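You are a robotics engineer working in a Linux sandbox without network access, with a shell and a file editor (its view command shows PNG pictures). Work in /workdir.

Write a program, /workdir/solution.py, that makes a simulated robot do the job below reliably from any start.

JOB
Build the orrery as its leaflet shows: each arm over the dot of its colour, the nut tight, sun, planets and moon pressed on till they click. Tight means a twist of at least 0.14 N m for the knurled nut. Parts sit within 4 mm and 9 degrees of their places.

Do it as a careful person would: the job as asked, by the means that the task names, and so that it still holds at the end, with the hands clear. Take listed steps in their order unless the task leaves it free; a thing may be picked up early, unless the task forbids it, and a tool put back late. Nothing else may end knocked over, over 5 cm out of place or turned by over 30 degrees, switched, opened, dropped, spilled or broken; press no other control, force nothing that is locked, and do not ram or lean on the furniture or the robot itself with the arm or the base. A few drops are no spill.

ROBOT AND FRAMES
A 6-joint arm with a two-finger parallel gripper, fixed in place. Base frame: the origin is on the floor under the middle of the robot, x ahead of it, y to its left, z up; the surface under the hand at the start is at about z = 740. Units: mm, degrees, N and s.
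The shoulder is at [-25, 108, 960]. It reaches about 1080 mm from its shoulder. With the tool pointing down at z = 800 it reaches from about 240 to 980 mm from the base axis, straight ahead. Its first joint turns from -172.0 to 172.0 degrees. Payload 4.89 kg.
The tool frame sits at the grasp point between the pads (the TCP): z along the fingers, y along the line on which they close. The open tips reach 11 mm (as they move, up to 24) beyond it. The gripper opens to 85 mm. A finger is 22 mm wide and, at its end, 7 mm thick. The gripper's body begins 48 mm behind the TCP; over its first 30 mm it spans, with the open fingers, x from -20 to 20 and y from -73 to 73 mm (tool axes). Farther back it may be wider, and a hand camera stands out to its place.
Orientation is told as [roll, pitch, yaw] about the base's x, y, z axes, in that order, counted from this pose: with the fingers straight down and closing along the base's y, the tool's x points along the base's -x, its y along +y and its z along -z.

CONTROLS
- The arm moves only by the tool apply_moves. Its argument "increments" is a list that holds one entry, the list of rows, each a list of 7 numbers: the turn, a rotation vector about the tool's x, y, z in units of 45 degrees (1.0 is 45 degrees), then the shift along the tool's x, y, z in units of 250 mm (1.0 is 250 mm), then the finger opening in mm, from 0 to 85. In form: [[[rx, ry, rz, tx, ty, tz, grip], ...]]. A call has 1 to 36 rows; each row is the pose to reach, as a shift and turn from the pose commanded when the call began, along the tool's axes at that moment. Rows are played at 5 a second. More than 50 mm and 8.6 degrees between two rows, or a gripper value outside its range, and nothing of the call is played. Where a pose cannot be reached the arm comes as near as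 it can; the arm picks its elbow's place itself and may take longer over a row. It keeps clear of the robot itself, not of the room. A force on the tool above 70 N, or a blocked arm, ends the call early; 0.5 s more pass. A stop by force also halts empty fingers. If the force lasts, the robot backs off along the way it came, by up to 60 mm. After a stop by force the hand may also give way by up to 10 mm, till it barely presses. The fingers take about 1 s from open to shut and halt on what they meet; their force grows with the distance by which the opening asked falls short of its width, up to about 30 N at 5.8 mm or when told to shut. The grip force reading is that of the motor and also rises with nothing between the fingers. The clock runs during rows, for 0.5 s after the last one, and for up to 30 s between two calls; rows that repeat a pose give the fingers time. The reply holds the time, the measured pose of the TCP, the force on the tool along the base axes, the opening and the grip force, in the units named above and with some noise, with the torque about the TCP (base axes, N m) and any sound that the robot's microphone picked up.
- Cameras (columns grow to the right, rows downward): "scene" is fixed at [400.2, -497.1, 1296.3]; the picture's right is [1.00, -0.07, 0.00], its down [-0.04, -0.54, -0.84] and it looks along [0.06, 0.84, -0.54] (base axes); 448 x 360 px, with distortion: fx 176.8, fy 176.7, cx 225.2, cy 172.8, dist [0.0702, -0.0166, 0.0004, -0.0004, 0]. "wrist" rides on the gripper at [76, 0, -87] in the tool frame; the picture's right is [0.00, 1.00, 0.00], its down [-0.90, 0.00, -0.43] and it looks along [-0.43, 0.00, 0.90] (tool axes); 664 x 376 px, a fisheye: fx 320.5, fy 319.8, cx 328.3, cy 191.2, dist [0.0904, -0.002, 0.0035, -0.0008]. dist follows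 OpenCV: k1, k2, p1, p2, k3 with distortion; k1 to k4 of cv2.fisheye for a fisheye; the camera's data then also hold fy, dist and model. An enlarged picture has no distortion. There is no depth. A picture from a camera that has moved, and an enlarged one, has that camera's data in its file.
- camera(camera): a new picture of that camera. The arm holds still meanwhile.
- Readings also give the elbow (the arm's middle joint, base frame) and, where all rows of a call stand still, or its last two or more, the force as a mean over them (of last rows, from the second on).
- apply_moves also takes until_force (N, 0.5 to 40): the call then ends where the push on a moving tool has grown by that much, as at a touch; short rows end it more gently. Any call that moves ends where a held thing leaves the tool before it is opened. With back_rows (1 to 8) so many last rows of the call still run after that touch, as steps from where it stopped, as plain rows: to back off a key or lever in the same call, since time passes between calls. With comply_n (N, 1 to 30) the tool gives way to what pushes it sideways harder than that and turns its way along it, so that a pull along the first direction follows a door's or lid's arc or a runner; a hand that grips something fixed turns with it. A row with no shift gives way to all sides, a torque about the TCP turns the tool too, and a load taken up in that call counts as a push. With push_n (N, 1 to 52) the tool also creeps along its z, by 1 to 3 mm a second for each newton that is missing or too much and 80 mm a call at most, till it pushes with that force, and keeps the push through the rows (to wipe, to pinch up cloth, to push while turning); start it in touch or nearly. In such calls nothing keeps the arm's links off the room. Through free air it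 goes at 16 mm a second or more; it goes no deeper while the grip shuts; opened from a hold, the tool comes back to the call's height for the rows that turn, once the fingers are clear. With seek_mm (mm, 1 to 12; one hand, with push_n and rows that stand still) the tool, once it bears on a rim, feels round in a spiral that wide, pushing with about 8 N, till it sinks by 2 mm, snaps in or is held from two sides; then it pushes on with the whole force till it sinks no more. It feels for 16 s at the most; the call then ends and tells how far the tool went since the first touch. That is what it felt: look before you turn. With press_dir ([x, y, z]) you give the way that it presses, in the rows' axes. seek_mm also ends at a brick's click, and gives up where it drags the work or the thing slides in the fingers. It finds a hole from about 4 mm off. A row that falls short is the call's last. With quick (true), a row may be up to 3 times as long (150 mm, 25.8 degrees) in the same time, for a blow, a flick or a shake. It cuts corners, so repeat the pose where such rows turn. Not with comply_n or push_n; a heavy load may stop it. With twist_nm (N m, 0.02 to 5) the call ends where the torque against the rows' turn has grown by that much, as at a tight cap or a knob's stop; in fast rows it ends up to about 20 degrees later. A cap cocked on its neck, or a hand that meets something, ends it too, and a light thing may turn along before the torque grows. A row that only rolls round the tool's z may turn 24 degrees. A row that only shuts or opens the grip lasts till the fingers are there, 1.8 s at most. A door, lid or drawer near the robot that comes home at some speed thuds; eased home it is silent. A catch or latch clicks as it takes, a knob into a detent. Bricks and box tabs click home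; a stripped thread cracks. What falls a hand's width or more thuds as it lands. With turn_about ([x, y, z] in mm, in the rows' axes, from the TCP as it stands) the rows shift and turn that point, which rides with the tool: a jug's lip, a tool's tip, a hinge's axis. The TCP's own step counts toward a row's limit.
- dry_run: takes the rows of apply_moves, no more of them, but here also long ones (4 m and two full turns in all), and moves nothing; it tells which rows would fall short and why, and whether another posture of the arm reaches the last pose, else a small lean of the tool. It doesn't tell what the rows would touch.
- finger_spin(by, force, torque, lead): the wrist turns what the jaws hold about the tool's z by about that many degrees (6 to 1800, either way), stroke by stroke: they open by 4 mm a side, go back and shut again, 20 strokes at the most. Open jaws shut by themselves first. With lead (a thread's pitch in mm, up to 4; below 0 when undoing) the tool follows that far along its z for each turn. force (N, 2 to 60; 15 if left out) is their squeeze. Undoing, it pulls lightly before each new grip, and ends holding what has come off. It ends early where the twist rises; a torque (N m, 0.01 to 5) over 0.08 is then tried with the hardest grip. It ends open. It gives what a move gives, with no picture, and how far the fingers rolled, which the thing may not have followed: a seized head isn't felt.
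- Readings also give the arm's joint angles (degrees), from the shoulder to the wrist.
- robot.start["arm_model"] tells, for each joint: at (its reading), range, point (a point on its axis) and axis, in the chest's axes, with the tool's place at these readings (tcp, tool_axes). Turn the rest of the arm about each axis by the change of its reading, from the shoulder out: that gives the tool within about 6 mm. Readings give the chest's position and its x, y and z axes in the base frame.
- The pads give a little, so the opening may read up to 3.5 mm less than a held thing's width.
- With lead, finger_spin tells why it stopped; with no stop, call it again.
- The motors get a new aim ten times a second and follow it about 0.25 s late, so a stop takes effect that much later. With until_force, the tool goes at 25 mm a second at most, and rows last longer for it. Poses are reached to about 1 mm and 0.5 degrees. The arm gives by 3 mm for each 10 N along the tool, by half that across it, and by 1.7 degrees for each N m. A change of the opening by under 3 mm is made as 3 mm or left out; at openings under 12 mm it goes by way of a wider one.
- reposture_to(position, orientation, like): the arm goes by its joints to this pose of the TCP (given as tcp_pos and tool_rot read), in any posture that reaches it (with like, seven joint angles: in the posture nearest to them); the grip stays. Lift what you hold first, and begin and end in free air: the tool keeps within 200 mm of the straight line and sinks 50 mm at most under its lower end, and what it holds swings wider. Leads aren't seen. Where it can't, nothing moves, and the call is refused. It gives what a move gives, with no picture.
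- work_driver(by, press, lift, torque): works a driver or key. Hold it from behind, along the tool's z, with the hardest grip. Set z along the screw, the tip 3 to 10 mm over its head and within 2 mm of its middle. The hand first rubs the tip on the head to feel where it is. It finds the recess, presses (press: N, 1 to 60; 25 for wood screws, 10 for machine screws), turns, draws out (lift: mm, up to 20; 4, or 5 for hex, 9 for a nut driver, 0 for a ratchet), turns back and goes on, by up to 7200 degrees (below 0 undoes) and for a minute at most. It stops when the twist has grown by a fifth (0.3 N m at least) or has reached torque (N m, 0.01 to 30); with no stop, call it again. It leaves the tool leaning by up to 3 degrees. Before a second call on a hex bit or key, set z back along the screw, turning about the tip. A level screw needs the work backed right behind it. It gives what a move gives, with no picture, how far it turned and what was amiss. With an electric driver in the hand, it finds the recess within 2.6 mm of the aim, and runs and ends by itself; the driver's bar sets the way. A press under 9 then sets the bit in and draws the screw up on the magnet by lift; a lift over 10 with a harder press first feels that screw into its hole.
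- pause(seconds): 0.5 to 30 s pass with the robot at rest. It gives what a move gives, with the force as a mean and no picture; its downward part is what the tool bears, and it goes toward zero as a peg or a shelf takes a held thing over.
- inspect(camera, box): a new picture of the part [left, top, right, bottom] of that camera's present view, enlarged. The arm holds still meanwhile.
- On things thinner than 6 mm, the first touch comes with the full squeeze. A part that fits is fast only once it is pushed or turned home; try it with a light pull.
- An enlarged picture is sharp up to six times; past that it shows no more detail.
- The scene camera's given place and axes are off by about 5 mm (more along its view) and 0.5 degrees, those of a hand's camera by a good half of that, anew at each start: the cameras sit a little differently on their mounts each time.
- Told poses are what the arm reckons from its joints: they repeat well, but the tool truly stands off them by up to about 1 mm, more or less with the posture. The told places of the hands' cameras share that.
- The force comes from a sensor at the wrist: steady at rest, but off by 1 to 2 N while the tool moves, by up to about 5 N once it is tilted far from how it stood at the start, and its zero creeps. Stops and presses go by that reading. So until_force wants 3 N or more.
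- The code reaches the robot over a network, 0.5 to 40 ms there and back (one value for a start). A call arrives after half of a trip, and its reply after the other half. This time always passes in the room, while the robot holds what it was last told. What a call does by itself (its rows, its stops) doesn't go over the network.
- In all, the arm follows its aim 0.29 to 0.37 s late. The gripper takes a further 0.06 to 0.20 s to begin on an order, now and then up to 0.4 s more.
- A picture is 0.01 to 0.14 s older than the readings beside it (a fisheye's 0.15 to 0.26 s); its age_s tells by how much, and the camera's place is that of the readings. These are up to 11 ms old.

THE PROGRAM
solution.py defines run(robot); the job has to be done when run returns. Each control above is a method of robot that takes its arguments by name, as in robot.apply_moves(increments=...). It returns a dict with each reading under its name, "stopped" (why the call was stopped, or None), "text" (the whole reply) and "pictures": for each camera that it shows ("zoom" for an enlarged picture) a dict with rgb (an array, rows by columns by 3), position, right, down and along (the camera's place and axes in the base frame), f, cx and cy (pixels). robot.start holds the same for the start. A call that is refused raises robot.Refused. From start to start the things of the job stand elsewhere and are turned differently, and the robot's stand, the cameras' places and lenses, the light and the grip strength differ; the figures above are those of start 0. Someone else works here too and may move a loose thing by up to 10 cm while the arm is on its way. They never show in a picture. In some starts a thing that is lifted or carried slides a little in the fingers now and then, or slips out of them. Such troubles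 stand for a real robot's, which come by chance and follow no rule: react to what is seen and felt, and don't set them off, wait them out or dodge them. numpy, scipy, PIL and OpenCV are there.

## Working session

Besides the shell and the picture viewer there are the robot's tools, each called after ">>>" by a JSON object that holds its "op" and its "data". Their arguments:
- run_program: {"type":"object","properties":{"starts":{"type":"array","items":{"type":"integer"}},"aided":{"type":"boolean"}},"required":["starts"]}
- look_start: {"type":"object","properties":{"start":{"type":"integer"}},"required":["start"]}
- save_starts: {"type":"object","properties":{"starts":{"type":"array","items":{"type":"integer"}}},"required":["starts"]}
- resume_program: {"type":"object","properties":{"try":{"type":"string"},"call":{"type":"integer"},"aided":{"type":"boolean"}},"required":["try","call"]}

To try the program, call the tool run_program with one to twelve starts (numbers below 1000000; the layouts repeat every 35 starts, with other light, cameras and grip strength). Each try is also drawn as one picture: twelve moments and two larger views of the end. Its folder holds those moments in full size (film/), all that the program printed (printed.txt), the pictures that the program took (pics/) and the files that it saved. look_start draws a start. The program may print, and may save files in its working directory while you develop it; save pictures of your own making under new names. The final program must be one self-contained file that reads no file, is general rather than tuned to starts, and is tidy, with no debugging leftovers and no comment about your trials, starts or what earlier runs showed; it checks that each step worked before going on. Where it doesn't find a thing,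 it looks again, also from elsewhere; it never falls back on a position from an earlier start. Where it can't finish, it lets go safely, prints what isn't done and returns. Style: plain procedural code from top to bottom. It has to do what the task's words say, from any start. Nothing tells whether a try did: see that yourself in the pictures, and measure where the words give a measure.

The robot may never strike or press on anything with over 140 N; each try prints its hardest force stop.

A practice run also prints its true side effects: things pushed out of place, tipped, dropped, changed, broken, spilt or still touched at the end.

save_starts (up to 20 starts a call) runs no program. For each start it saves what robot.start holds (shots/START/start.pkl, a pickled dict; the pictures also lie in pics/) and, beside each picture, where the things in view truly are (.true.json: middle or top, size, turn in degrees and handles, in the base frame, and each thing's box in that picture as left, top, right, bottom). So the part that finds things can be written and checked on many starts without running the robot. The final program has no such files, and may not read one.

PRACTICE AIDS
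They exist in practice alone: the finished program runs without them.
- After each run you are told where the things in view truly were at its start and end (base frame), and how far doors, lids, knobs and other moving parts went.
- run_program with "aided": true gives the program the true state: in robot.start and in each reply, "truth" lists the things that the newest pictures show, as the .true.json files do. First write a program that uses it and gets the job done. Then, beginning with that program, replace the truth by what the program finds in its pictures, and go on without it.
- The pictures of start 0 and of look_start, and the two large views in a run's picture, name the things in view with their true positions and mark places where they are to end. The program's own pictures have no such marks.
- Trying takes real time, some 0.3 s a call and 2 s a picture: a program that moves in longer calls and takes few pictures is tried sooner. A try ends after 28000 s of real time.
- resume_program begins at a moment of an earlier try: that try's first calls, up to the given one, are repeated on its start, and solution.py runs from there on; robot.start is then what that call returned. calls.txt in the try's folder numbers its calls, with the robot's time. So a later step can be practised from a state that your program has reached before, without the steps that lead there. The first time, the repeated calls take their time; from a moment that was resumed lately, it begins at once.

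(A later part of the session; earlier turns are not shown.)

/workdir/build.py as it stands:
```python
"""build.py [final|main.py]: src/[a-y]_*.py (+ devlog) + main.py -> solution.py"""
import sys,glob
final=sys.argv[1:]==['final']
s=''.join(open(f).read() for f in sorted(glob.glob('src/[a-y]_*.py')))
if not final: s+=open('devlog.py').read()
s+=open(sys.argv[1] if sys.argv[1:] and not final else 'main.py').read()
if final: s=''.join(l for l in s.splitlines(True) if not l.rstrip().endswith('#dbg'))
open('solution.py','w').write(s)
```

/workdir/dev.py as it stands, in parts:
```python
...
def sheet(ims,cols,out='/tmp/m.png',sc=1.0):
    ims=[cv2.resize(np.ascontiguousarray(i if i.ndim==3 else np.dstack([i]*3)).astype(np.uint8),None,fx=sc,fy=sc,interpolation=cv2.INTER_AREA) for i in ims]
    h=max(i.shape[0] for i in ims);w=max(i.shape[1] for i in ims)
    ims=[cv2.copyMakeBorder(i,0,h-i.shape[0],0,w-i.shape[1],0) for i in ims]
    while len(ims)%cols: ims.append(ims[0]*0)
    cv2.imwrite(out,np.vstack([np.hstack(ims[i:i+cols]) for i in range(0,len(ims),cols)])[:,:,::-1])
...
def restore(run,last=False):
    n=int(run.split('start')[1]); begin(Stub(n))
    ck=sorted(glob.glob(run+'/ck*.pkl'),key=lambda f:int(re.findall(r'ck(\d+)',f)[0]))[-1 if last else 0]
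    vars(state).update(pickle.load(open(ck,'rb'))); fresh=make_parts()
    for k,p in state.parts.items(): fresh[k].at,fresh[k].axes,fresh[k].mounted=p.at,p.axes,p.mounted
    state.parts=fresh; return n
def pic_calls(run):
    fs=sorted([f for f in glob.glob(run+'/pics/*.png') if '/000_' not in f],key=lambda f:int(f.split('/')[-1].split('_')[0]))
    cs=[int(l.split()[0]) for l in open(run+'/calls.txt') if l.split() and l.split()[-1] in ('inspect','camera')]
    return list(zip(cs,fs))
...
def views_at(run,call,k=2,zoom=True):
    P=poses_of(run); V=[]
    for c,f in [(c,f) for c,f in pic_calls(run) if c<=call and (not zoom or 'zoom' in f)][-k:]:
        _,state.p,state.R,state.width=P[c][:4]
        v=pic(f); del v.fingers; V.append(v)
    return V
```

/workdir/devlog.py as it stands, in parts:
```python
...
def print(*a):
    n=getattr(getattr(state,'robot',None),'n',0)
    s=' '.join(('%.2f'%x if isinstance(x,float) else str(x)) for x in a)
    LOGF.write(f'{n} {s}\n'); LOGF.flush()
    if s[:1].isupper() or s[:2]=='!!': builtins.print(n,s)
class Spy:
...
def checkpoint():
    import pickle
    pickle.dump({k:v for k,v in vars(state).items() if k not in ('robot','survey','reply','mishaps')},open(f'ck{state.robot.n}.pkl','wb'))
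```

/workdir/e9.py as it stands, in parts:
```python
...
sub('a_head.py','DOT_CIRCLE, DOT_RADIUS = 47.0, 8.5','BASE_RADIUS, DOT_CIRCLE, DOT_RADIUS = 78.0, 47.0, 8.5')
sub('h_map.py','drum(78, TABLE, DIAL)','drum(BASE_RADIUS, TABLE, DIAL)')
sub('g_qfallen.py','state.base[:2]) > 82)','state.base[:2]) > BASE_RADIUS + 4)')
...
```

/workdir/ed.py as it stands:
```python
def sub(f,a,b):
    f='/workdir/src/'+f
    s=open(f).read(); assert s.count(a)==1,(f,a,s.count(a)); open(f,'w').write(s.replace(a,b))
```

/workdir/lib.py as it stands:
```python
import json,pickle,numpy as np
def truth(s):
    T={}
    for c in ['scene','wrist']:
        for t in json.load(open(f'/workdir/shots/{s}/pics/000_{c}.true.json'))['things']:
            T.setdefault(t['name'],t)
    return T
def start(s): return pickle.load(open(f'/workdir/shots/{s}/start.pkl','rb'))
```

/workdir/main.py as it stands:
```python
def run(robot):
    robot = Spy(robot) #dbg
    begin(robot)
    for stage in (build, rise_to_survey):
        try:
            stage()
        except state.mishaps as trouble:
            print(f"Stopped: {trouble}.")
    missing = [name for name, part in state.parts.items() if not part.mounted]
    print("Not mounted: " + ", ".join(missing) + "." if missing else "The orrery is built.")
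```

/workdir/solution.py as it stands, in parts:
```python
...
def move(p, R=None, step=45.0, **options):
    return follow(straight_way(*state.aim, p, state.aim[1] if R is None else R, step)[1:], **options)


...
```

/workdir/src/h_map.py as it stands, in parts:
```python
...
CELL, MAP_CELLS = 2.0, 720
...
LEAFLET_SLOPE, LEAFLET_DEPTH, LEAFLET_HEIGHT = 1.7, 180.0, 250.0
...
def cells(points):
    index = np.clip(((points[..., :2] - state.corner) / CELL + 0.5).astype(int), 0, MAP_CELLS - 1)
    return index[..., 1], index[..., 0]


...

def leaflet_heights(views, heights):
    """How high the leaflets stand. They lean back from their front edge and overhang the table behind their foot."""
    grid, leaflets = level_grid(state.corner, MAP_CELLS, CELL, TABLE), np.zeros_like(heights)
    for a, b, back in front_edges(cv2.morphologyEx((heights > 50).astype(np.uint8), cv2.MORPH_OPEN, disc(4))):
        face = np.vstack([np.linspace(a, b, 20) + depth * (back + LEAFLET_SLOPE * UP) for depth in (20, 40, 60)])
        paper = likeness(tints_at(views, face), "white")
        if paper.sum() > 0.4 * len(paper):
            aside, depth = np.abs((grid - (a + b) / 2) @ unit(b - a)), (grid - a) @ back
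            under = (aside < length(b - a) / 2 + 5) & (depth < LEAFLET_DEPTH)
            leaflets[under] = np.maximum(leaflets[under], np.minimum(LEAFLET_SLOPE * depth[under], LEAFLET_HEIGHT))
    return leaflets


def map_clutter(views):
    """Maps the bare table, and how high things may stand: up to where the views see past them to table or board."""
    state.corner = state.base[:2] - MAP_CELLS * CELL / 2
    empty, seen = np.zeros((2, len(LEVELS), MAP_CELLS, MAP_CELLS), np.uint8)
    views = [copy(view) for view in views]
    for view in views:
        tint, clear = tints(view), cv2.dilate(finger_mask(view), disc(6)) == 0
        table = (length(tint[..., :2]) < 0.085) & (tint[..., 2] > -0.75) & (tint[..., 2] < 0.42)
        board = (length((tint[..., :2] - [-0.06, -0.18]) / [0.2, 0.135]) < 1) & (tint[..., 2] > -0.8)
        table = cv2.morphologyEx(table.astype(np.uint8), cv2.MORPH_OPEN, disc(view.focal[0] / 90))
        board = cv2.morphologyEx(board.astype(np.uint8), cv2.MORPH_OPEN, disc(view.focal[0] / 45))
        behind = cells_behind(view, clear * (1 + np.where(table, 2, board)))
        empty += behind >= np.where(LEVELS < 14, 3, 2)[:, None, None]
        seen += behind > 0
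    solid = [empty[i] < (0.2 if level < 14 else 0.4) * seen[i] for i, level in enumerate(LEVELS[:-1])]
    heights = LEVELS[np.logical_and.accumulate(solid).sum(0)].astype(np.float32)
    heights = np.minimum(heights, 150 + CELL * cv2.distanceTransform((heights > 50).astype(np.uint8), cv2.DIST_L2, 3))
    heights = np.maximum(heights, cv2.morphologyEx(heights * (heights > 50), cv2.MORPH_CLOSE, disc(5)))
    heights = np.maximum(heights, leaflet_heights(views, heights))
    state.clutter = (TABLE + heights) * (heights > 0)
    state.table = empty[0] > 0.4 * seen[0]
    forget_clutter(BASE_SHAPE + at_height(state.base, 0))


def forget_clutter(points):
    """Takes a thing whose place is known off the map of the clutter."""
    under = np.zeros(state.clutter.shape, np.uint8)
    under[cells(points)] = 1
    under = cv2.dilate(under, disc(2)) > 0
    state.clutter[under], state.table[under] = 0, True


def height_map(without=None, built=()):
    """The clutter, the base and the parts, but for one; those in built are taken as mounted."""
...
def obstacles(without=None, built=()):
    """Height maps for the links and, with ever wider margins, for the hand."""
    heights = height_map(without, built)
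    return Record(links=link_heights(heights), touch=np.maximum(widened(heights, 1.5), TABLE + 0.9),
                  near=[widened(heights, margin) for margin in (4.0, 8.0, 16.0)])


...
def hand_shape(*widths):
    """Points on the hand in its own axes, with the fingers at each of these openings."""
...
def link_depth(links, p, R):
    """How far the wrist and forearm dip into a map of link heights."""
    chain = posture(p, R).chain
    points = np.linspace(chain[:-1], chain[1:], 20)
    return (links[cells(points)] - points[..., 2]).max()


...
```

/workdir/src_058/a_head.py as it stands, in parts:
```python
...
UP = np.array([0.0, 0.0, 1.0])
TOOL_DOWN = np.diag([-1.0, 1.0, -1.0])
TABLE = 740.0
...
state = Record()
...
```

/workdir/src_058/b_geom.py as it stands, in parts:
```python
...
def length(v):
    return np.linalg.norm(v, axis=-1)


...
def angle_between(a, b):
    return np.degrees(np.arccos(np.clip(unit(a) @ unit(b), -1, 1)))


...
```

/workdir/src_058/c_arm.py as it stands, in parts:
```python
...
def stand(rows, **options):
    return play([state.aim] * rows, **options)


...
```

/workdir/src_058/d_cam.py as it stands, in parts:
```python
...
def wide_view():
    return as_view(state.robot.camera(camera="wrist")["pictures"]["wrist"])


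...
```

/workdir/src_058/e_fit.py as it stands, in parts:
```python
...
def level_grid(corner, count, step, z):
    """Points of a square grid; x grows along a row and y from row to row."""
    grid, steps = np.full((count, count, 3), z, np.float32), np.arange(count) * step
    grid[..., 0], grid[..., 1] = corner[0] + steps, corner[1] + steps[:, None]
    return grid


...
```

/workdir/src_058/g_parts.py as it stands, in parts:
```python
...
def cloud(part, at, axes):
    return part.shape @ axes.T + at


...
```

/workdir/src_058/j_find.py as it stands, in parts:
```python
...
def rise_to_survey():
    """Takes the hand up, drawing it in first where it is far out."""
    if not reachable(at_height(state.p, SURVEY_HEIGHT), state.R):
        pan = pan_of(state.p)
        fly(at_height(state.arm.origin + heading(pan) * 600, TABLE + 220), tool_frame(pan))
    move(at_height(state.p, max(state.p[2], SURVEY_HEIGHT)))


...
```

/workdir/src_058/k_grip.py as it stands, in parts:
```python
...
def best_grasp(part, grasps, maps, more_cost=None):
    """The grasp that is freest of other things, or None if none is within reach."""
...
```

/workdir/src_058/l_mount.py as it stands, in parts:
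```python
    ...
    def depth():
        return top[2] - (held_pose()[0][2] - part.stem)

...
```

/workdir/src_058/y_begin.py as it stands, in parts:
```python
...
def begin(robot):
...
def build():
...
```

View /tmp/m.png

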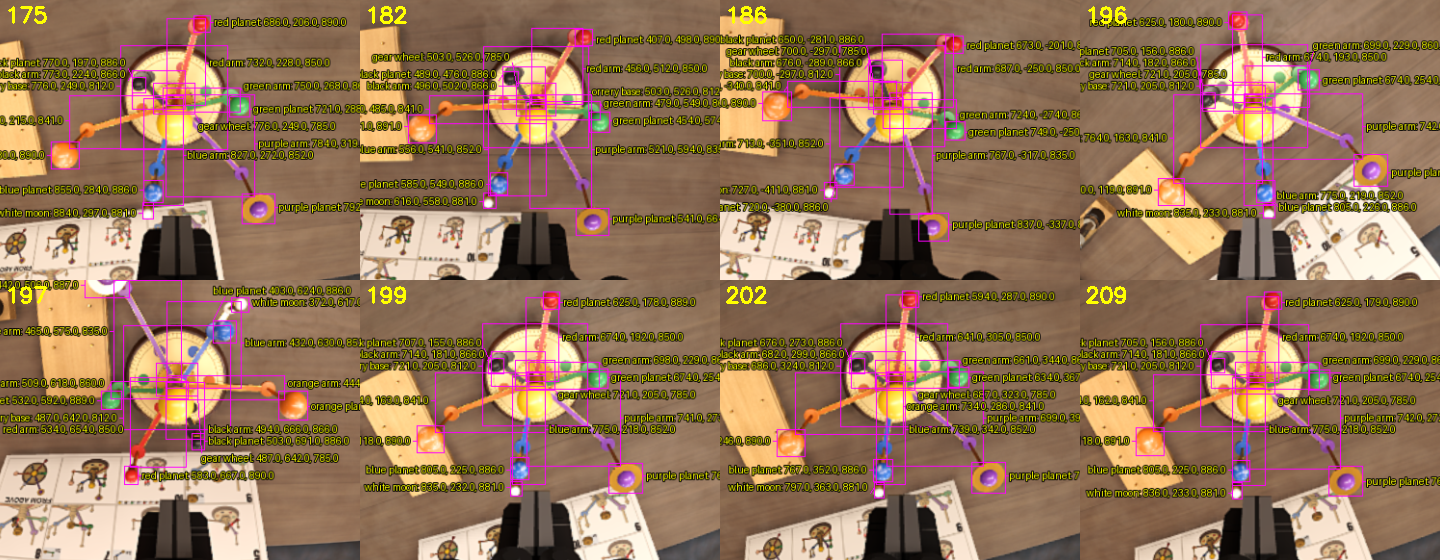

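```bash
cd /workdir && cat src/k_grip.py
```

```text
# ---------------------------------------------------------------- taking and setting down
# A grasp has the tool's pose, how far short of it the hand may stop (leeway), the width between the pads,
# the least that this may come to, the opening beforehand, and a cost.

def ring_grasp(part, at, yaw, lean):
    """An arm is taken by the hub with one finger over its bar, the gear and the nut by the rim."""
    R, slope = tool_frame(yaw, lean), np.radians(abs(lean))
    offset = 7.0 if (part.kind == "gear" and lean) or (part.kind == "arm" and abs(lean) > 30) else 0.0
    tips = 5.2 + 2.5 * np.tan(slope) + offset / 12 if part.kind == "arm" else 2.0 + (11 - offset) * np.sin(slope)
    p = at_height(at, rest_level(at[2]) + tips) + R[:, 0] * np.sign(lean) * offset - R[:, 2] * tip_reach(part.width)
    return Record(p=p, R=R, width=part.width, least=part.width, cost=abs(lean) / 40, leeway=2.5)


def ball_grasp(part, at, axes, yaw, lean, inset=11.0, deepest=8.0):
    """The pads on the ball, at most inset from their lower long edge, with the fingers just clear of the ground."""
    R, cos, sin = tool_frame(yaw, lean), np.cos(np.radians(lean)), abs(np.sin(np.radians(lean)))
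    room = at[2] - rest_level(cloud(part, at, axes)[:, 2].min()) - 1.3
    inset = min(inset, room / (cos + sin)) if lean else inset
    deep = min((room - inset * sin) / cos, 0.8 * part.radius, deepest)
    p = at + R[:, 2] * (deep - tip_reach(part.width)) + R[:, 0] * np.copysign(11 - inset, lean)
    cost = abs(lean) / 40 + max(0.0, 4 - min(deep, inset, 22 - inset))
    return Record(p=p, R=R, width=part.width, least=part.width, cost=cost, leeway=max(deep / cos - 0.5, 2.5))


def loose_grasp(part, at, axes, yaw, lean, inset):
    """A grasp round a lying sphere and whatever of its sleeve comes between the pads. It may turn as they shut."""
    grasp = ball_grasp(part, at, axes, yaw, lean, inset)
    x, y, _ = ((cloud(part, at, axes) - grasp.p) @ grasp.R).T
    low, high = min(y[np.abs(x) < 12].min(), -part.radius), max(y[np.abs(x) < 12].max(), part.radius)
    deeper = tip_reach(grasp.width) - tip_reach(min(high - low, grasp.width))
    grasp.p = grasp.p + grasp.R @ [0, (low + high) / 2, deeper]
    grasp.width, grasp.least = high - low, 2 * part.radius
    grasp.cost += min(abs(wrapped(yaw - bearing(axes[:, 2]), 180)) / 15, 3.5) + 0.5 * (inset != 11)
    return grasp


def tilt_of(axes):
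    return angle_between(axes[:, 2], UP)


def is_lying(part, axes):
    return tilt_of(axes) > (20 if part.kind == "sphere" else 7)


def tilted(part, axes, R, tilt):
    """The axes of a part in a tool with orientation R, turned the least way to this tilt. An arm's bar comes level."""
    if part.kind == "arm":
        axes = swing(axes[:, 0], at_height(axes[:, 0], 0)) @ axes
    hinge = np.cross(axes[:, 2], UP) if tilt_of(axes) < 160 else -R[:, 1]
    return turn(hinge, tilt_of(axes) - tilt) @ axes


def rest_level(z):
    """The height of what a thing rests on, given its lowest point as measured."""
    return TABLE if z < TABLE + 2.5 else z


def firm_grasps(part, at, axes):
    """The grasps that are good for mounting an upright part."""
    if part.kind == "arm":
        return [ring_grasp(part, at, bearing(axes[:, 0]) + side, lean)
                for side in (90, -90) for lean in (0, 12, -12, 24, -24)]
    if part.kind == "sphere":
        return [ball_grasp(part, at, axes, yaw, lean) for yaw in range(0, 360, 15) for lean in (0, 18, -18, -32, -42)]
    return [ring_grasp(part, at, yaw, lean) for yaw in range(0, 360, 15) for lean in (0, 18, -18, -32)]


def all_grasps(part, at, axes):
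    """The grasps that are good for moving a part to another place. Those askew of an arm's bar reach farther out."""
    grasps = []
    if part.kind != "sphere" and is_lying(part, axes):
        return grasps
    if part.kind == "arm":
        for askew in (-28, -20, -12, -5, 5, 12, 20, 28):
            for side, lean in ((90, 35), (90, -35), (-90, 35), (-90, -35)):
                grasps.append(ring_grasp(part, at, bearing(axes[:, 0]) + side + askew, lean))
                grasps[-1].cost += 4 + abs(askew) / 2
    if part.kind == "sphere" and not is_lying(part, axes):
        grasps = [ball_grasp(part, at, axes, yaw, lean, inset, deepest) for yaw in range(0, 360, 15)
                  for lean in (0, 18, -18, -32, 35) for inset, deepest in ((4, 8), (18, 8), (4, 2.5), (11, 2.5))]
        for grasp in grasps:
            grasp.cost += 1.0
    if part.kind != "sphere" or not 20 < tilt_of(axes) < 160:
        return grasps + firm_grasps(part, at, axes)
    ways = ((0, 11), (0, 5), (0, 17), (15, 11), (-15, 11), (30, 11), (-30, 11), (45, 11), (-42, 11))
    return [loose_grasp(part, at, axes, bearing(axes[:, 2]) + off, lean, inset)
            for off in range(0, 360, 15) for lean, inset in ways]


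def leaning_grasps(part, at, axes):
    """Grasps of a lying sphere from which the hand can turn it upright, or on its side if it is upside down."""
    grasps, tilt = [], 75.0 if tilt_of(axes) > 120 else 0.0
    for yaw in range(0, 360, 30) if tilt_of(axes) > 168 else [bearing(axes[:, 2])]:
        for final in (38, 30, 45):
            lean = tilt_of(axes) - tilt - final
            grasps.append(ball_grasp(part, at, axes, yaw, lean))
            grasps[-1].cost += abs(final - 38) / 20 - abs(lean) / 40
            grasps[-1].tilt = tilt
    return grasps


def handles(part, at, axes):
    """Where a ring can be pinched: the line or spot between the pads, the width there and the way of closing."""
    drums = [(0, 0, 6 if part.kind == "gear" else 12, part.width)]
    if part.kind == "arm":
        drums += [(x, part.collar - 3, part.collar, 2 * COLLAR_RADIUS) for x in part.posts]
        drums += [(x, z, z + 6, 2 * POST_RADIUS)
                  for x in part.posts for z in np.linspace(13, part.collar - 16, 3) if z > 12]
        for x in np.linspace(28, part.reach - 25, 3):
            core = at + np.linspace([x - 5, 0, 2], [x + 5, 0, 2], 7) @ axes.T
            for i, width in ((1, 8.0), (2, BAR_HEIGHT)):
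                yield from ((core, width, sign * axes[:, i]) for sign in (1, -1))
    for x, low, high, width in drums:
        core = at + np.linspace([x, 0, low], [x, 0, high], 7) @ axes.T
        yield from ((core, width, closing) for closing in heading(np.arange(0, 360, 15)) @ axes.T)
        if high - low > 10:
            yield from ((core[[3]], high - low, closing) for closing in (axes[:, 2], -axes[:, 2]))


def pinches(points, core, width, R, up):
    """Places for the tool, with a cost, where its pads close on core and its fingers clear the rest of points.

    The fingers also clear the table, both now and once the part is turned so that up points upwards.
    """
    boxes, reach = np.array(hand_boxes(width + 1.5) + hand_boxes(width + 12)), tip_reach(width)
    corners = np.array([[x, y * (width / 2 + 9), 0] for x in (11, -11) for y in (1, -1)]) @ R.T
    for aside in (0, 3, -3, 6, -6, 8.5, -8.5, 11, -11):
        end = core.mean(0) + R[:, 0] * aside
        room = min((((end + corners) @ normal).min() - floor - 1.1) / -(R[:, 2] @ normal)
                   for normal, floor in ((UP, TABLE), (up, (points @ up).min())))
        for deep in (deep for deep in (min(room, 8), 5.5, 3.3, 1) if 0.9 < deep <= room):
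            p = end + R[:, 2] * (deep - reach)
            x, _, z = ((core - p) @ R).T
            cover = np.mean((np.abs(x) < 9.2) & (z < reach - 1.8))
            if cover > 0.4:
                local = (points - p) @ R
                local[:, 1] = np.abs(local[:, 1])
                inside = (local[:, None] > boxes[:, 0] - [1, 0, 0]) & (local[:, None] < boxes[:, 1] + 1)
                if not inside.all(-1).any():
                    yield 2 * (1 - cover) + abs(aside) / 12 + (8 - deep) / 5, p
                    break


def righting_grasps(part, at, axes):
    """Grasps of a fallen ring, each with the least tilt at which the hand can leave it on the table.

    From a small tilt it falls flat by itself; else it is laid on its side for the next grasp.
    """
    points, grasps = cloud(part, at, axes), []
    tilts = (0, 12, 24, 95) if part.kind == "arm" else (0, 15, 30, 45, 90)
    for core, width, closing in handles(part, at, axes):
        near = points[length(points - core.mean(0)) < 75]
        for lean in (0, 15, -15, 30, -30, 45, -45) if abs(closing[2]) < 0.45 else ():
            ahead = turn(closing, lean) @ unit(closing * closing[2] - UP)
            R = np.c_[np.cross(closing, ahead), closing, ahead]
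            for tilt in tilts:
                up = UP @ tilted(part, axes, R, tilt) @ axes.T
                places = list(pinches(np.vstack([near, points[(points @ up).argmin()]]), core, width, R, up)
                              if -ahead @ up > 0.67 and abs(closing @ up) < 0.4 else ())
                if places:
                    cost, p = min(places, key=lambda place: place[0])
                    cost += tilt / 10 + abs(lean) / 40 + 3 * abs(closing[2]) + 1.0 * (width < 13)
                    grasps.append(Record(p=p, R=R, width=width, least=width, tilt=tilt, cost=cost, leeway=2.5))
                    break
    return grasps


def best_grasp(part, grasps, maps, more_cost=None):
    """The grasp that is freest of other things, or None if none is within reach."""
    rated = []
    for grasp in grasps:
        if within_reach(grasp.p, grasp.R):
            grasp.cost += 5 * sum(length(p - grasp.p) < 15 and angle_between(R[:, 0], grasp.R[:, 0]) < 25
                                  for p, R in part.failed)
            costs = {}
            for spare, fee in ((11, 0.0), (6, 1.2)):
                hand = hand_shape(round(grasp.width), round(grasp.width + spare))
                costs[spare] = crowding(maps, grasp.p, grasp.R, hand) + fee
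            spare = min(costs, key=costs.get)
            grasp.opening, grasp.cost = max(grasp.width + spare, 15), grasp.cost + costs[spare]
            rated.append(grasp)
    best = None
    for grasp in sorted(rated, key=lambda one: one.cost):
        if best is None or grasp.cost < best.cost:
            grasp.cost += more_cost(grasp) if more_cost else 0.0
            best = grasp if best is None or grasp.cost < best.cost else best
    return best if best and best.cost < np.inf else None


def take(part, grasp):
    print('take', part.name, 'cost %.1f lean %.0f' % (grasp.cost, angle_between(grasp.R[:, 2], -UP)), grasp.opening, grasp.p) #dbg
    part.failed.append((grasp.p, grasp.R))
    state.grip = grasp.opening
    approach(grasp.p, grasp.R, grasp.leeway)
    set_grip(0)
    print('width', state.width, grasp.width) #dbg
    if not max(grasp.least - 4.5, 1.0) < state.width < grasp.width + 3.0:
        set_grip(grasp.opening)
        raise Trouble(f"the fingers did not close on the {part.name}")
    part.failed.pop()
    state.held, state.hold = part, (state.R.T @ (part.at - state.p), state.R.T @ part.axes)
    move(state.p + UP * 20, step=7)


def let_go():
    part = state.held
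    part.at, part.axes = held_pose()
    state.held = None
    set_grip(state.width + 12)


def plan_setting_down(part, tilt, next_cost):
    """A free spot and a turn in which to set the held part down, so that it is easy to take next."""
    maps, axes, best = obstacles(part), tilted(part, held_pose()[1], state.R, tilt), Record(cost=np.inf)
    body = np.vstack([hand_shape(round(state.width), round(state.width + 12)), cloud(part, *state.hold)[::3]])
    roll = posture(*state.aim).joints[5]
    for i, spot in enumerate(free_spots(part, 42 if part.kind == "sphere" else 55)):
        for yaw in range(0, 360, 20):
            turned = turn(UP, yaw) @ axes
            at = on_table(part, spot, turned)
            p, R = pose_for(state.hold, at, turned)
            if within_reach(p, R):
                cost = 0.06 * i + abs(posture(p, R).joints[5] - roll) / 500 + crowding(maps, p + UP * 2, R, body)
                if cost < best.cost:
                    cost += next_cost(at, turned) if next_cost else 0.0
                    best = Record(cost=cost, at=at, axes=turned) if cost < best.cost else best
        if best.cost < 0.06 * i + 0.8:
            break
    if best.cost == np.inf:
        raise Trouble(f"there is no room to set the {part.name} down")
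    print('set down', part.name, 'cost %.1f' % best.cost, best.at) #dbg
    return best


def set_down(tilt, next_cost=None):
    """Sets the held part on a free spot of the table, with this tilt, and lets go of it."""
    part = state.held
    plan = plan_setting_down(part, tilt, next_cost)
    state.table[cells(plan.at)] = False
    approach(*pose_for(state.hold, plan.at + UP * 22, plan.axes))
    if part.kind == "sphere" and not tilt:
        see_held()
    axes = held_pose()[1]
    p, R = pose_for(state.hold, plan.at, swing(axes[:, 2], plan.axes[:, 2]) @ axes)
    if not reachable(p, R) or crowding(obstacles(part), p + UP * 2, R, hand_shape(round(state.width)), 0) > 3:
        p, R = pose_for(state.hold, on_table(part, plan.at, axes), axes)
    move(p + UP * 14, R)
    if move(p - UP * 8, R, step=2, until_force=3):
        raise Trouble("the table was not felt under the part")
    print('touch', state.p - p) #dbg
    if state.p[2] > p[2] + (10 if tilt else 6):
        raise Trouble("something stands where the part was to be set down")
    let_go()
```

```bash
cd /workdir && cat src/c_arm.py | sed -n '/^def take_readings/,$p'; python3 - <<'E'
L=[l.split() for l in open('/workdir/runs/058_start196/calls.txt') if l.split() and l.split()[0].isdigit()]
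s=''.join({'apply_moves':'m','inspect':'I','camera':'C'}.get(l[-1],'x') for l in L)
for i in range(0,450,50): print(i+1,s[i:i+50])
E
```

```text
def take_readings(reply, asked=None):
    """Notes a reply, and where the arm now aims: near the asked pose if it got there, else where it stands."""
    state.reply = reply
    state.p = np.array(reply["tcp_pos"], float)
    state.R = Rotation.from_euler("xyz", reply["tool_rot"], degrees=True).as_matrix() @ TOOL_DOWN
    state.width = reply["grip_width"]
    state.force = np.array(reply.get("mean force", reply["ft_force"]), float) #dbg
    state.heard += str(reply.get("heard", ""))
    state.aim = state.p, state.R
    if asked is not None and length(asked[0] - state.p) < 1.6:
        slip = Rotation.from_matrix(state.R @ asked[1].T).as_rotvec()
        state.aim = asked[0] + 0.25 * (state.p - asked[0]), Rotation.from_rotvec(0.4 * slip).as_matrix() @ asked[1]
    return reply


def play(poses, **options):
    """Plays poses, one a row. Tells whether all of them were played."""
    p0, R0 = state.aim
    rows = [[*Rotation.from_matrix(R0.T @ R).as_rotvec(degrees=True) / 45, *R0.T @ (p - p0) / 250, state.grip]
            for p, R in poses]
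    if "press_dir" in options:
        options["press_dir"] = (R0.T @ options["press_dir"]).tolist()
    reply = state.robot.apply_moves(increments=[np.array(rows).tolist()], **options)
    done = not reply["stopped"] and "out of reach" not in reply["text"]
    take_readings(reply, poses[-1] if done and "push_n" not in options and "comply_n" not in options else None)
    part = state.held
    if part and state.width < 1:
        part.at, part.fell, state.held = at_height(state.p, TABLE), True, None
        raise Trouble(f"the {part.name} is no longer in the fingers")
    if part and "left the tool" in reply["text"]:
        stand(4)
    return done


def straight_way(p0, R0, p1, R1, step):
    """Poses on the way between two poses, both included, at most step mm and one row's turn apart."""
    count = max(1, int(np.ceil(length(p1 - p0) / step)))
    while True:
        poses = [between(p0, R0, p1, R1, i / count) for i in range(count + 1)]
        largest = np.degrees(max(Rotation.from_matrix(a[1].T @ b[1]).magnitude() for a, b in zip(poses, poses[1:])))
        if largest < 7.8:
            return poses
        count = int(count * largest / 7.8) + 1


def follow(poses, **options):
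    """Plays any number of poses and comes to rest at the last. Tells whether it got there."""
    return all(play(poses[i:i + 34] + poses[i:i + 34][-1:] * 2, **options) for i in range(0, len(poses), 34))


def move(p, R=None, step=45.0, **options):
    return follow(straight_way(*state.aim, p, state.aim[1] if R is None else R, step)[1:], **options)


def stand(rows, **options):
    return play([state.aim] * rows, **options)


def set_grip(width):
    state.grip = float(np.clip(width, 0, 85))
    stand(2)


def tip_reach(width):
    """How far the fingertips stand out beyond the tool's point at this opening."""
    return np.sqrt(57.5 ** 2 - (width / 2 - 5.5) ** 2) - 33.0


1 mmCmImImImImImmCImCImCImCImCImCImCImCImCImCImmmImm
51 ImmmmmmmmmmImImmmmmmImmmmImImImImImImmmmmmmmmmImIm
101 mmmmmImmmmImImmImmImImImImImmmmmmmmmmImImmmmmmImmm
151 mImImImmImmmmmmImmmmImImImmImImImmmmImImmmmImImmmm
201 mmmmmmImImmmmmmImmmmImImImImmmmmmmmmmmmmmmmmmmmmmm
251 mmmImImmmmmmImmmmImImImImmmmmmmmmmImImmmmmmImmmmIm
301 ImmImmImmmImImImImImImImImmmmmmIImmmmmmmImImmmmmII
351 mmmmmmmImImmmmmIImmmmmmImImmmmmmmIImmmmmmmmmImImmm
401 mmIImmmmmmImImmmmmmmmImImImmmmmmmmImImImmmmmIImmmm
```

```bash
cd /workdir && python3 - <<'E'
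from dev import *
run='runs/058_start196'; ims=[]
for c,f in pic_calls(run):
    if c in (182,184,189,191,196,198,222,224,254,256):
        im=cv2.resize(cv2.imread(f)[:,:,::-1],(300,300)).copy(); cv2.putText(im,str(c),(5,22),0,0.7,(0,255,255),2); ims.append(im)
sheet(ims,5)
E
sed -n '224,254p' runs/058_start196/calls.txt | awk '{printf "%s:%s ",$1,$2}'
```

```text
224:570.7 225:570.7 226:573.6 227:573.6 228:582.4 229:588.1 230:589.5 231:591.1 232:595.4 233:599.7 234:601.0 235:604.2 236:607.3 237:611.6 238:612.9 239:616.2 240:623.4 241:627.7 242:629.0 243:632.4 244:638.4 245:642.7 246:643.9 247:647.4 248:651.5 249:655.9 250:657.2 251:660.6 252:662.0 253:665.1 254:665.1 
```

View /tmp/m.png

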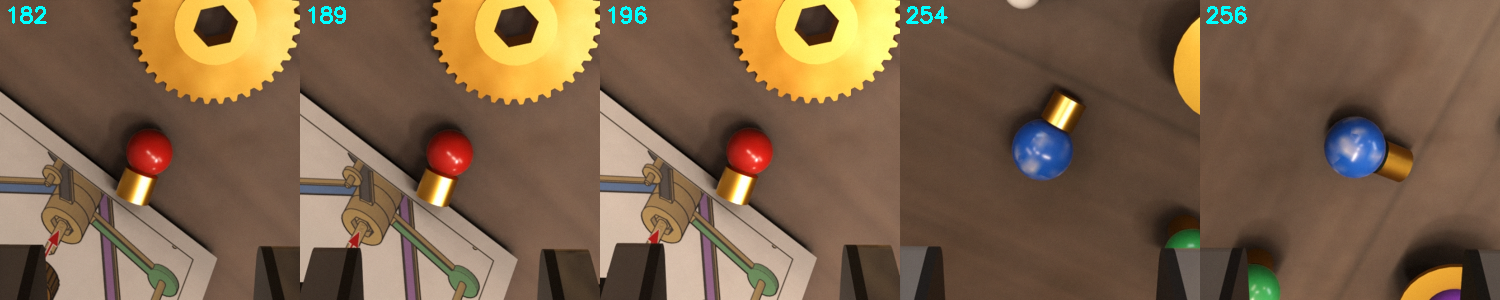

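```bash
cd /workdir && cat > m_prep2.py <<'E'
class Done(BaseException): pass
_mount_ring, _take = mount_ring, take
def mount_ring(part):
    if part.kind == 'arm': raise Done()
    _mount_ring(part)
def take(part, grasp):
    if grasp.cost > 4:
        checkpoint()
        with open('takes.pkl', 'ab') as f: pickle.dump((state.robot.n, part.name, vars(grasp)), f)
    try: _take(part, grasp)
    except Trouble:
        print('STOP', state.p, state.reply['stopped'], state.reply['ft_force'], state.reply['wrist_torque'])
        state.robot.inspect(camera='scene', box=[150, 90, 290, 200]); wide_view()
        raise
def run(robot):
    begin(Spy(robot))
    try: build()
    except Done: pass
    rise_to_survey()
E
python3 build.py m_prep2.py
```

```text
(no output)
```

>>> {"op": "run_program", "data": {"starts": [196]}}

```text
start 196: the program ran to its end; ended at 653 s after 268 calls; force stops 0; side effects: none; picture: runs/059_start196/film.png
truly, at the start (base frame, mm): orrery base middle [721.0, 205.0, 812.0], turned -45.0 degrees; gear wheel middle [813.0, 292.0, 745.0], turned -136.0 degrees; purple arm middle [582.0, 315.0, 786.0], turned 38.0 degrees; orange arm middle [492.0, 202.0, 780.0], turned -65.0 degrees; red arm middle [505.0, 484.0, 774.0], turned 83.0 degrees; blue arm middle [620.0, 502.0, 768.0], turned -49.0 degrees; green arm middle [720.0, 365.0, 762.0], turned -44.0 degrees; black arm middle [643.0, 293.0, 756.0], turned -139.0 degrees; purple planet middle [645.0, 41.0, 755.0], turned -36.0 degrees; orange planet middle [827.0, -65.0, 753.0], turned -75.0 degrees; red planet middle [835.0, 342.0, 749.0], turned 157.0 degrees; blue planet middle [1003.0, 134.0, 761.0], turned -139.0 degrees; green planet middle [746.0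, 35.0, 748.0], turned -158.0 degrees; knurled nut middle [747.0, -25.0, 746.0], turned 53.0 degrees; yellow sun middle [889.0, 197.0, 756.0], turned -81.0 degrees; small black knob middle [899.0, -105.0, 750.0], turned -5.0 degrees
truly, at the end (base frame, mm): orrery base middle [721.0, 205.0, 812.0], turned -45.0 degrees; gear wheel middle [721.0, 206.0, 785.0], turned 135.0 degrees; purple arm middle [582.0, 315.0, 786.0], turned 38.0 degrees; orange arm middle [492.0, 202.0, 780.0], turned -65.0 degrees; red arm middle [505.0, 484.0, 774.0], turned 83.0 degrees; blue arm middle [620.0, 502.0, 768.0], turned -49.0 degrees; green arm middle [720.0, 365.0, 762.0], turned -44.0 degrees; black arm middle [643.0, 293.0, 756.0], turned -139.0 degrees; purple planet middle [645.0, 41.0, 755.0], turned -36.0 degrees; orange planet middle [806.0, -21.0, 759.0], turned -36.0 degrees; red planet middle [613.0, 408.0, 753.0], turned -44.0 degrees; blue planet middle [768.0, -84.0, 755.0], turned 99.0 degrees; white moon middle [685.0, -24.0, 751.0], turned 125.0 degrees; green planet middle [709.0, 24.0, 754.0], turned 162.0 degrees; black planet middle [564.0, 49.0, 752.0], turned 89.0 degrees; knurled nut middle [747.0, -25.0, 746.0], turned 53.0 degrees
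106 Red planet: it is hemmed in, so others go first.
110 Blue planet: it is hemmed in, so others go first.
166 Black planet: it is hemmed in, so others go first.
```

```bash
cd /workdir && cp final_058.py solution.py; grep -i 'red planet\|blue planet\|gear\|STOP\|short' runs/059_start196/log.txt | head -70
```

```text
44 survey gear [813.6 292.9 740. ]
44 survey blue planet [1001.6  139.9  760.5]
44 survey red planet [833.6 337.9 747.2]
106 see red planet 0.86 [833.2 338.4 747.3] 104.26
106 ready? red planet lying 36.4 38.3
106 Red planet: it is hemmed in, so others go first.
110 see blue planet 0.76 [999.9 138.7 761.3] 79.11
110 ready? blue planet lying 63.3 33.9
110 Blue planet: it is hemmed in, so others go first.
171 see red planet 0.82 [833.3 338.4 747.2] 104.46
171 ready? red planet lying 36.7 38.1
171 take red planet cost 36.7 lean 59 27.00 [828.8 325.3 763.2]
173 short [-0.2 -0.7  2.3]
175 set down red planet cost 0.7 [613.6 409.9 757.6]
185 see red planet 0.98 [612.9 408.7 756.7] 0.00
185 ready? red planet  0.2 1000.0
189 see blue planet 0.86 [999.6 138.8 760.9] 76.37
189 ready? blue planet lying 58.0 31.4
189 take blue planet cost 31.4 lean 45 42.43 [998.7 128.1 776.6]
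193 set down blue planet cost 0.2 [769.6 -82.1 750.6]
202 see blue planet 0.92 [770.2 -81.6 749.3] 74.60
202 ready? blue planet lying 0.0 1000.0
202 take blue planet cost 0.0 lean 37 32.00 [763.4 -82.6 767.4]
206 set down blue planet cost 0.4 [769.6 -82.1 760.1]
216 see blue planet 0.88 [768.7 -83.1 760. ] 0.00
216 ready? blue planet  0.2 1000.0
253 see gear 0.99 [813.3 292.7 739.2] 0.00
253 ready? gear  0.5 1000.0
253 take gear cost 0.5 lean 18 65.00 [813.4 293.1 764.7]
257 mount plan gear 0.09
```

```bash
cd /workdir && sed -n '/^def make_ready/,/^def /p' src/l_mount.py; cat > /tmp/e.py <<'E'
from ed import sub
sub('h_map.py','''def leaflet_heights(views, heights):
    """How high the leaflets stand. They lean back from their front edge and overhang the table behind their foot."""
    grid, leaflets = level_grid(state.corner, MAP_CELLS, CELL, TABLE), np.zeros_like(heights)
''','''def shape_leaflets(views, heights):
    """Corrects a map for the leaflets: they lean back from their front edge and overhang the table behind."""
    grid = level_grid(state.corner, MAP_CELLS, CELL, TABLE)
''')
sub('h_map.py','''            under = (aside < length(b - a) / 2 + 5) & (depth < LEAFLET_DEPTH)
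            leaflets[under] = np.maximum(leaflets[under], np.minimum(LEAFLET_SLOPE * depth[under], LEAFLET_HEIGHT))
    return leaflets
''','''            under = (aside < length(b - a) / 2 + 5) & (depth > -6) & (depth < LEAFLET_DEPTH)
            slope = LEAFLET_SLOPE * depth[under]
            heights[under] = np.clip(heights[under], np.minimum(slope, LEAFLET_HEIGHT), 35 + 1.3 * slope)
''')
sub('h_map.py','''    heights = np.maximum(heights, leaflet_heights(views, heights))
''','''    shape_leaflets(views, heights)
''')
E
PYTHONPATH=. python3 /tmp/e.py; cat > t_l5.py <<'E'
from t_rank import *
run='runs/059_start196'; n=restore(run); state.flight,state.barred=[],[]
state.p=np.array([600,200,1000.]); state.R=TOOL_DOWN; state.aim=(state.p,state.R)
old=state.clutter.copy()
V=views_at(run,44,20,zoom=False); map_clutter(V[0::2]+V[1::2]); new=np.minimum(state.clutter,old)
ims=[]
for name in ('red planet','blue planet'):
  for m in (old,new):
    state.clutter=m.copy(); part=state.parts[name]; forget_clutter(cloud(part,part.at,part.axes)); maps=obstacles(part)
    for f in (leaning_grasps,all_grasps):
        g=best_grasp(part,f(part,part.at,part.axes),maps)
        h=np.clip((height_map(part)-TABLE)/200,0,1); im=cv2.applyColorMap((h*255).astype(np.uint8),cv2.COLORMAP_JET)[:,:,::-1].copy(); im[h==0]=50
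        if g:
            pts=g.p+hand_shape(round(g.width),round(g.opening))@g.R.T; d=maps.touch[cells(pts)]-pts[:,2]
            print(name,f.__name__,'%.1f'%g.cost,'lean %.0f'%angle_between(g.R[:,2],-UP),'link %.0f'%link_depth(maps.links,g.p,g.R),(d>0).sum(),d.max().round(1),pts[d.argmax()])
            im[cells(pts[::5])]=(170,170,170); im[cells(pts[d>0])]=(255,0,255)
        r,c=cells(part.at); ims.append(cv2.resize(im[r-85:r+45,c-75:c+55],None,fx=3,fy=3,interpolation=0))
sheet(ims,4)
E
python3 t_l5.py
```

```text
def make_ready(part, dearest=np.inf):
    """Stands a part up and moves it into the clear as needed. Gives the grasp in which to mount it."""
    def next_cost(at, axes):
        return cost_of(next_grasp(part, at, axes, maps))

    for moves in range(6):
        locate(part)
        maps = obstacles(part), obstacles(part, before(part))
        grasp, lying = next_grasp(part, part.at, part.axes, maps), is_lying(part, part.axes)
        easy = best_grasp(part, all_grasps(part, part.at, part.axes), maps[0]) if cost_of(grasp) > 4.5 else None
        print('ready?', part.name, 'lying' * bool(lying), '%.1f %.1f' % (cost_of(grasp), cost_of(easy))) #dbg
        if min(cost_of(grasp), cost_of(easy)) > dearest:
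            raise Trouble("it is hemmed in, so others go first")
        if cost_of(easy) + 2.5 < cost_of(grasp) and cost_of(easy) < BLOCKED and moves < 3:
            take(part, easy)
            set_down(tilt_of(part.axes) if lying else 0.0, next_cost if lying or part.kind != "sphere" else None)
        elif cost_of(grasp) > BLOCKED:
            break
        elif lying:
            take(part, grasp)
            set_down(grasp.tilt, next_cost if grasp.tilt > 60 else None)
        else:
            return grasp
    raise Trouble(f"there is no way to take the {part.name} for mounting")


def make_room(part):
red planet leaning_grasps 103.5 lean 45 link -12 197 152.2 [838.75 353.42 746.49]
red planet all_grasps 40.7 lean 32 link -11 29 144.3 [837.27 352.94 752.53]
red planet leaning_grasps 83.1 lean 45 link -12 206 99.7 [833.56 349.67 741.3 ]
red planet all_grasps 37.1 lean 35 link -1 24 89.9 [834.96 350.63 751.13]
blue planet leaning_grasps 47.7 lean 30 link -109 187 48.7 [1002.01  123.92  752.34]
blue planet all_grasps 31.2 lean 35 link -41 66 38.6 [1000.65  123.99  762.42]
blue planet leaning_grasps 47.7 lean 30 link -109 187 48.7 [1002.01  123.92  752.34]
blue planet all_grasps 27.6 lean 32 link -100 56 35.1 [1003.67  122.96  765.93]
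```

View /tmp/m.png

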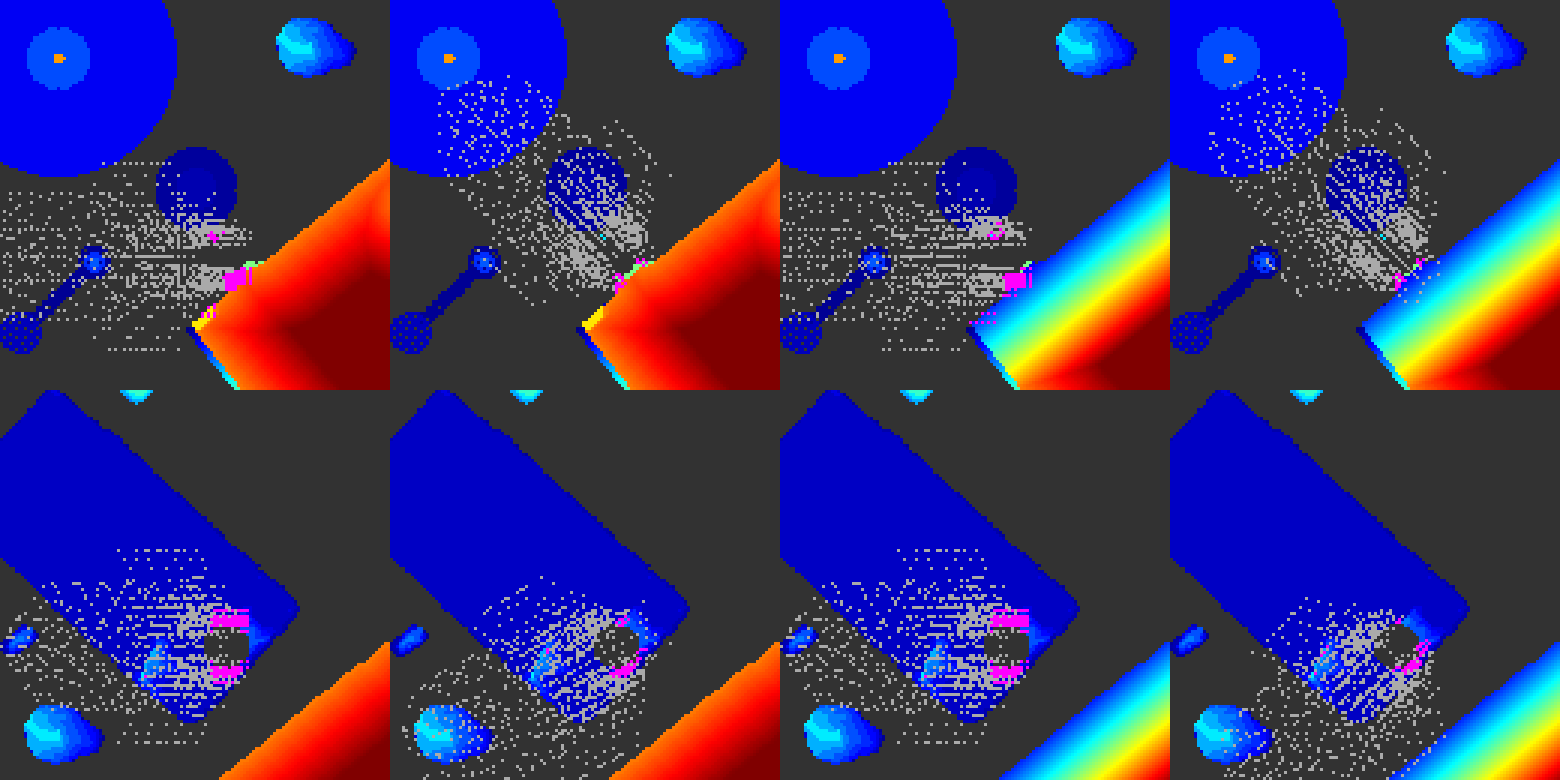

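```bash
cd /workdir && rm -rf src && cp -r src_058 src && cat > /tmp/e.py <<'E'
from ed import sub
sub('k_grip.py','''    if move(p - UP * 8, R, step=2, until_force=3):''','''    if move(p - UP * 16, R, step=2, until_force=3):''')
E
PYTHONPATH=. python3 /tmp/e.py; python3 build.py final; diff solution.py final_058.py; python3 lint.py | head -4; cp solution.py final_060.py; cp -r src src_060
```

```text
1872c1872
<     if move(p - UP * 16, R, step=2, until_force=3):
---
>     if move(p - UP * 8, R, step=2, until_force=3):
unused top ['run'] dups []
dial_outline unused ['view'] undefined [] shadows []
attrs never read {'blur'}
2250 lines; >120: 0 >130: 0
```

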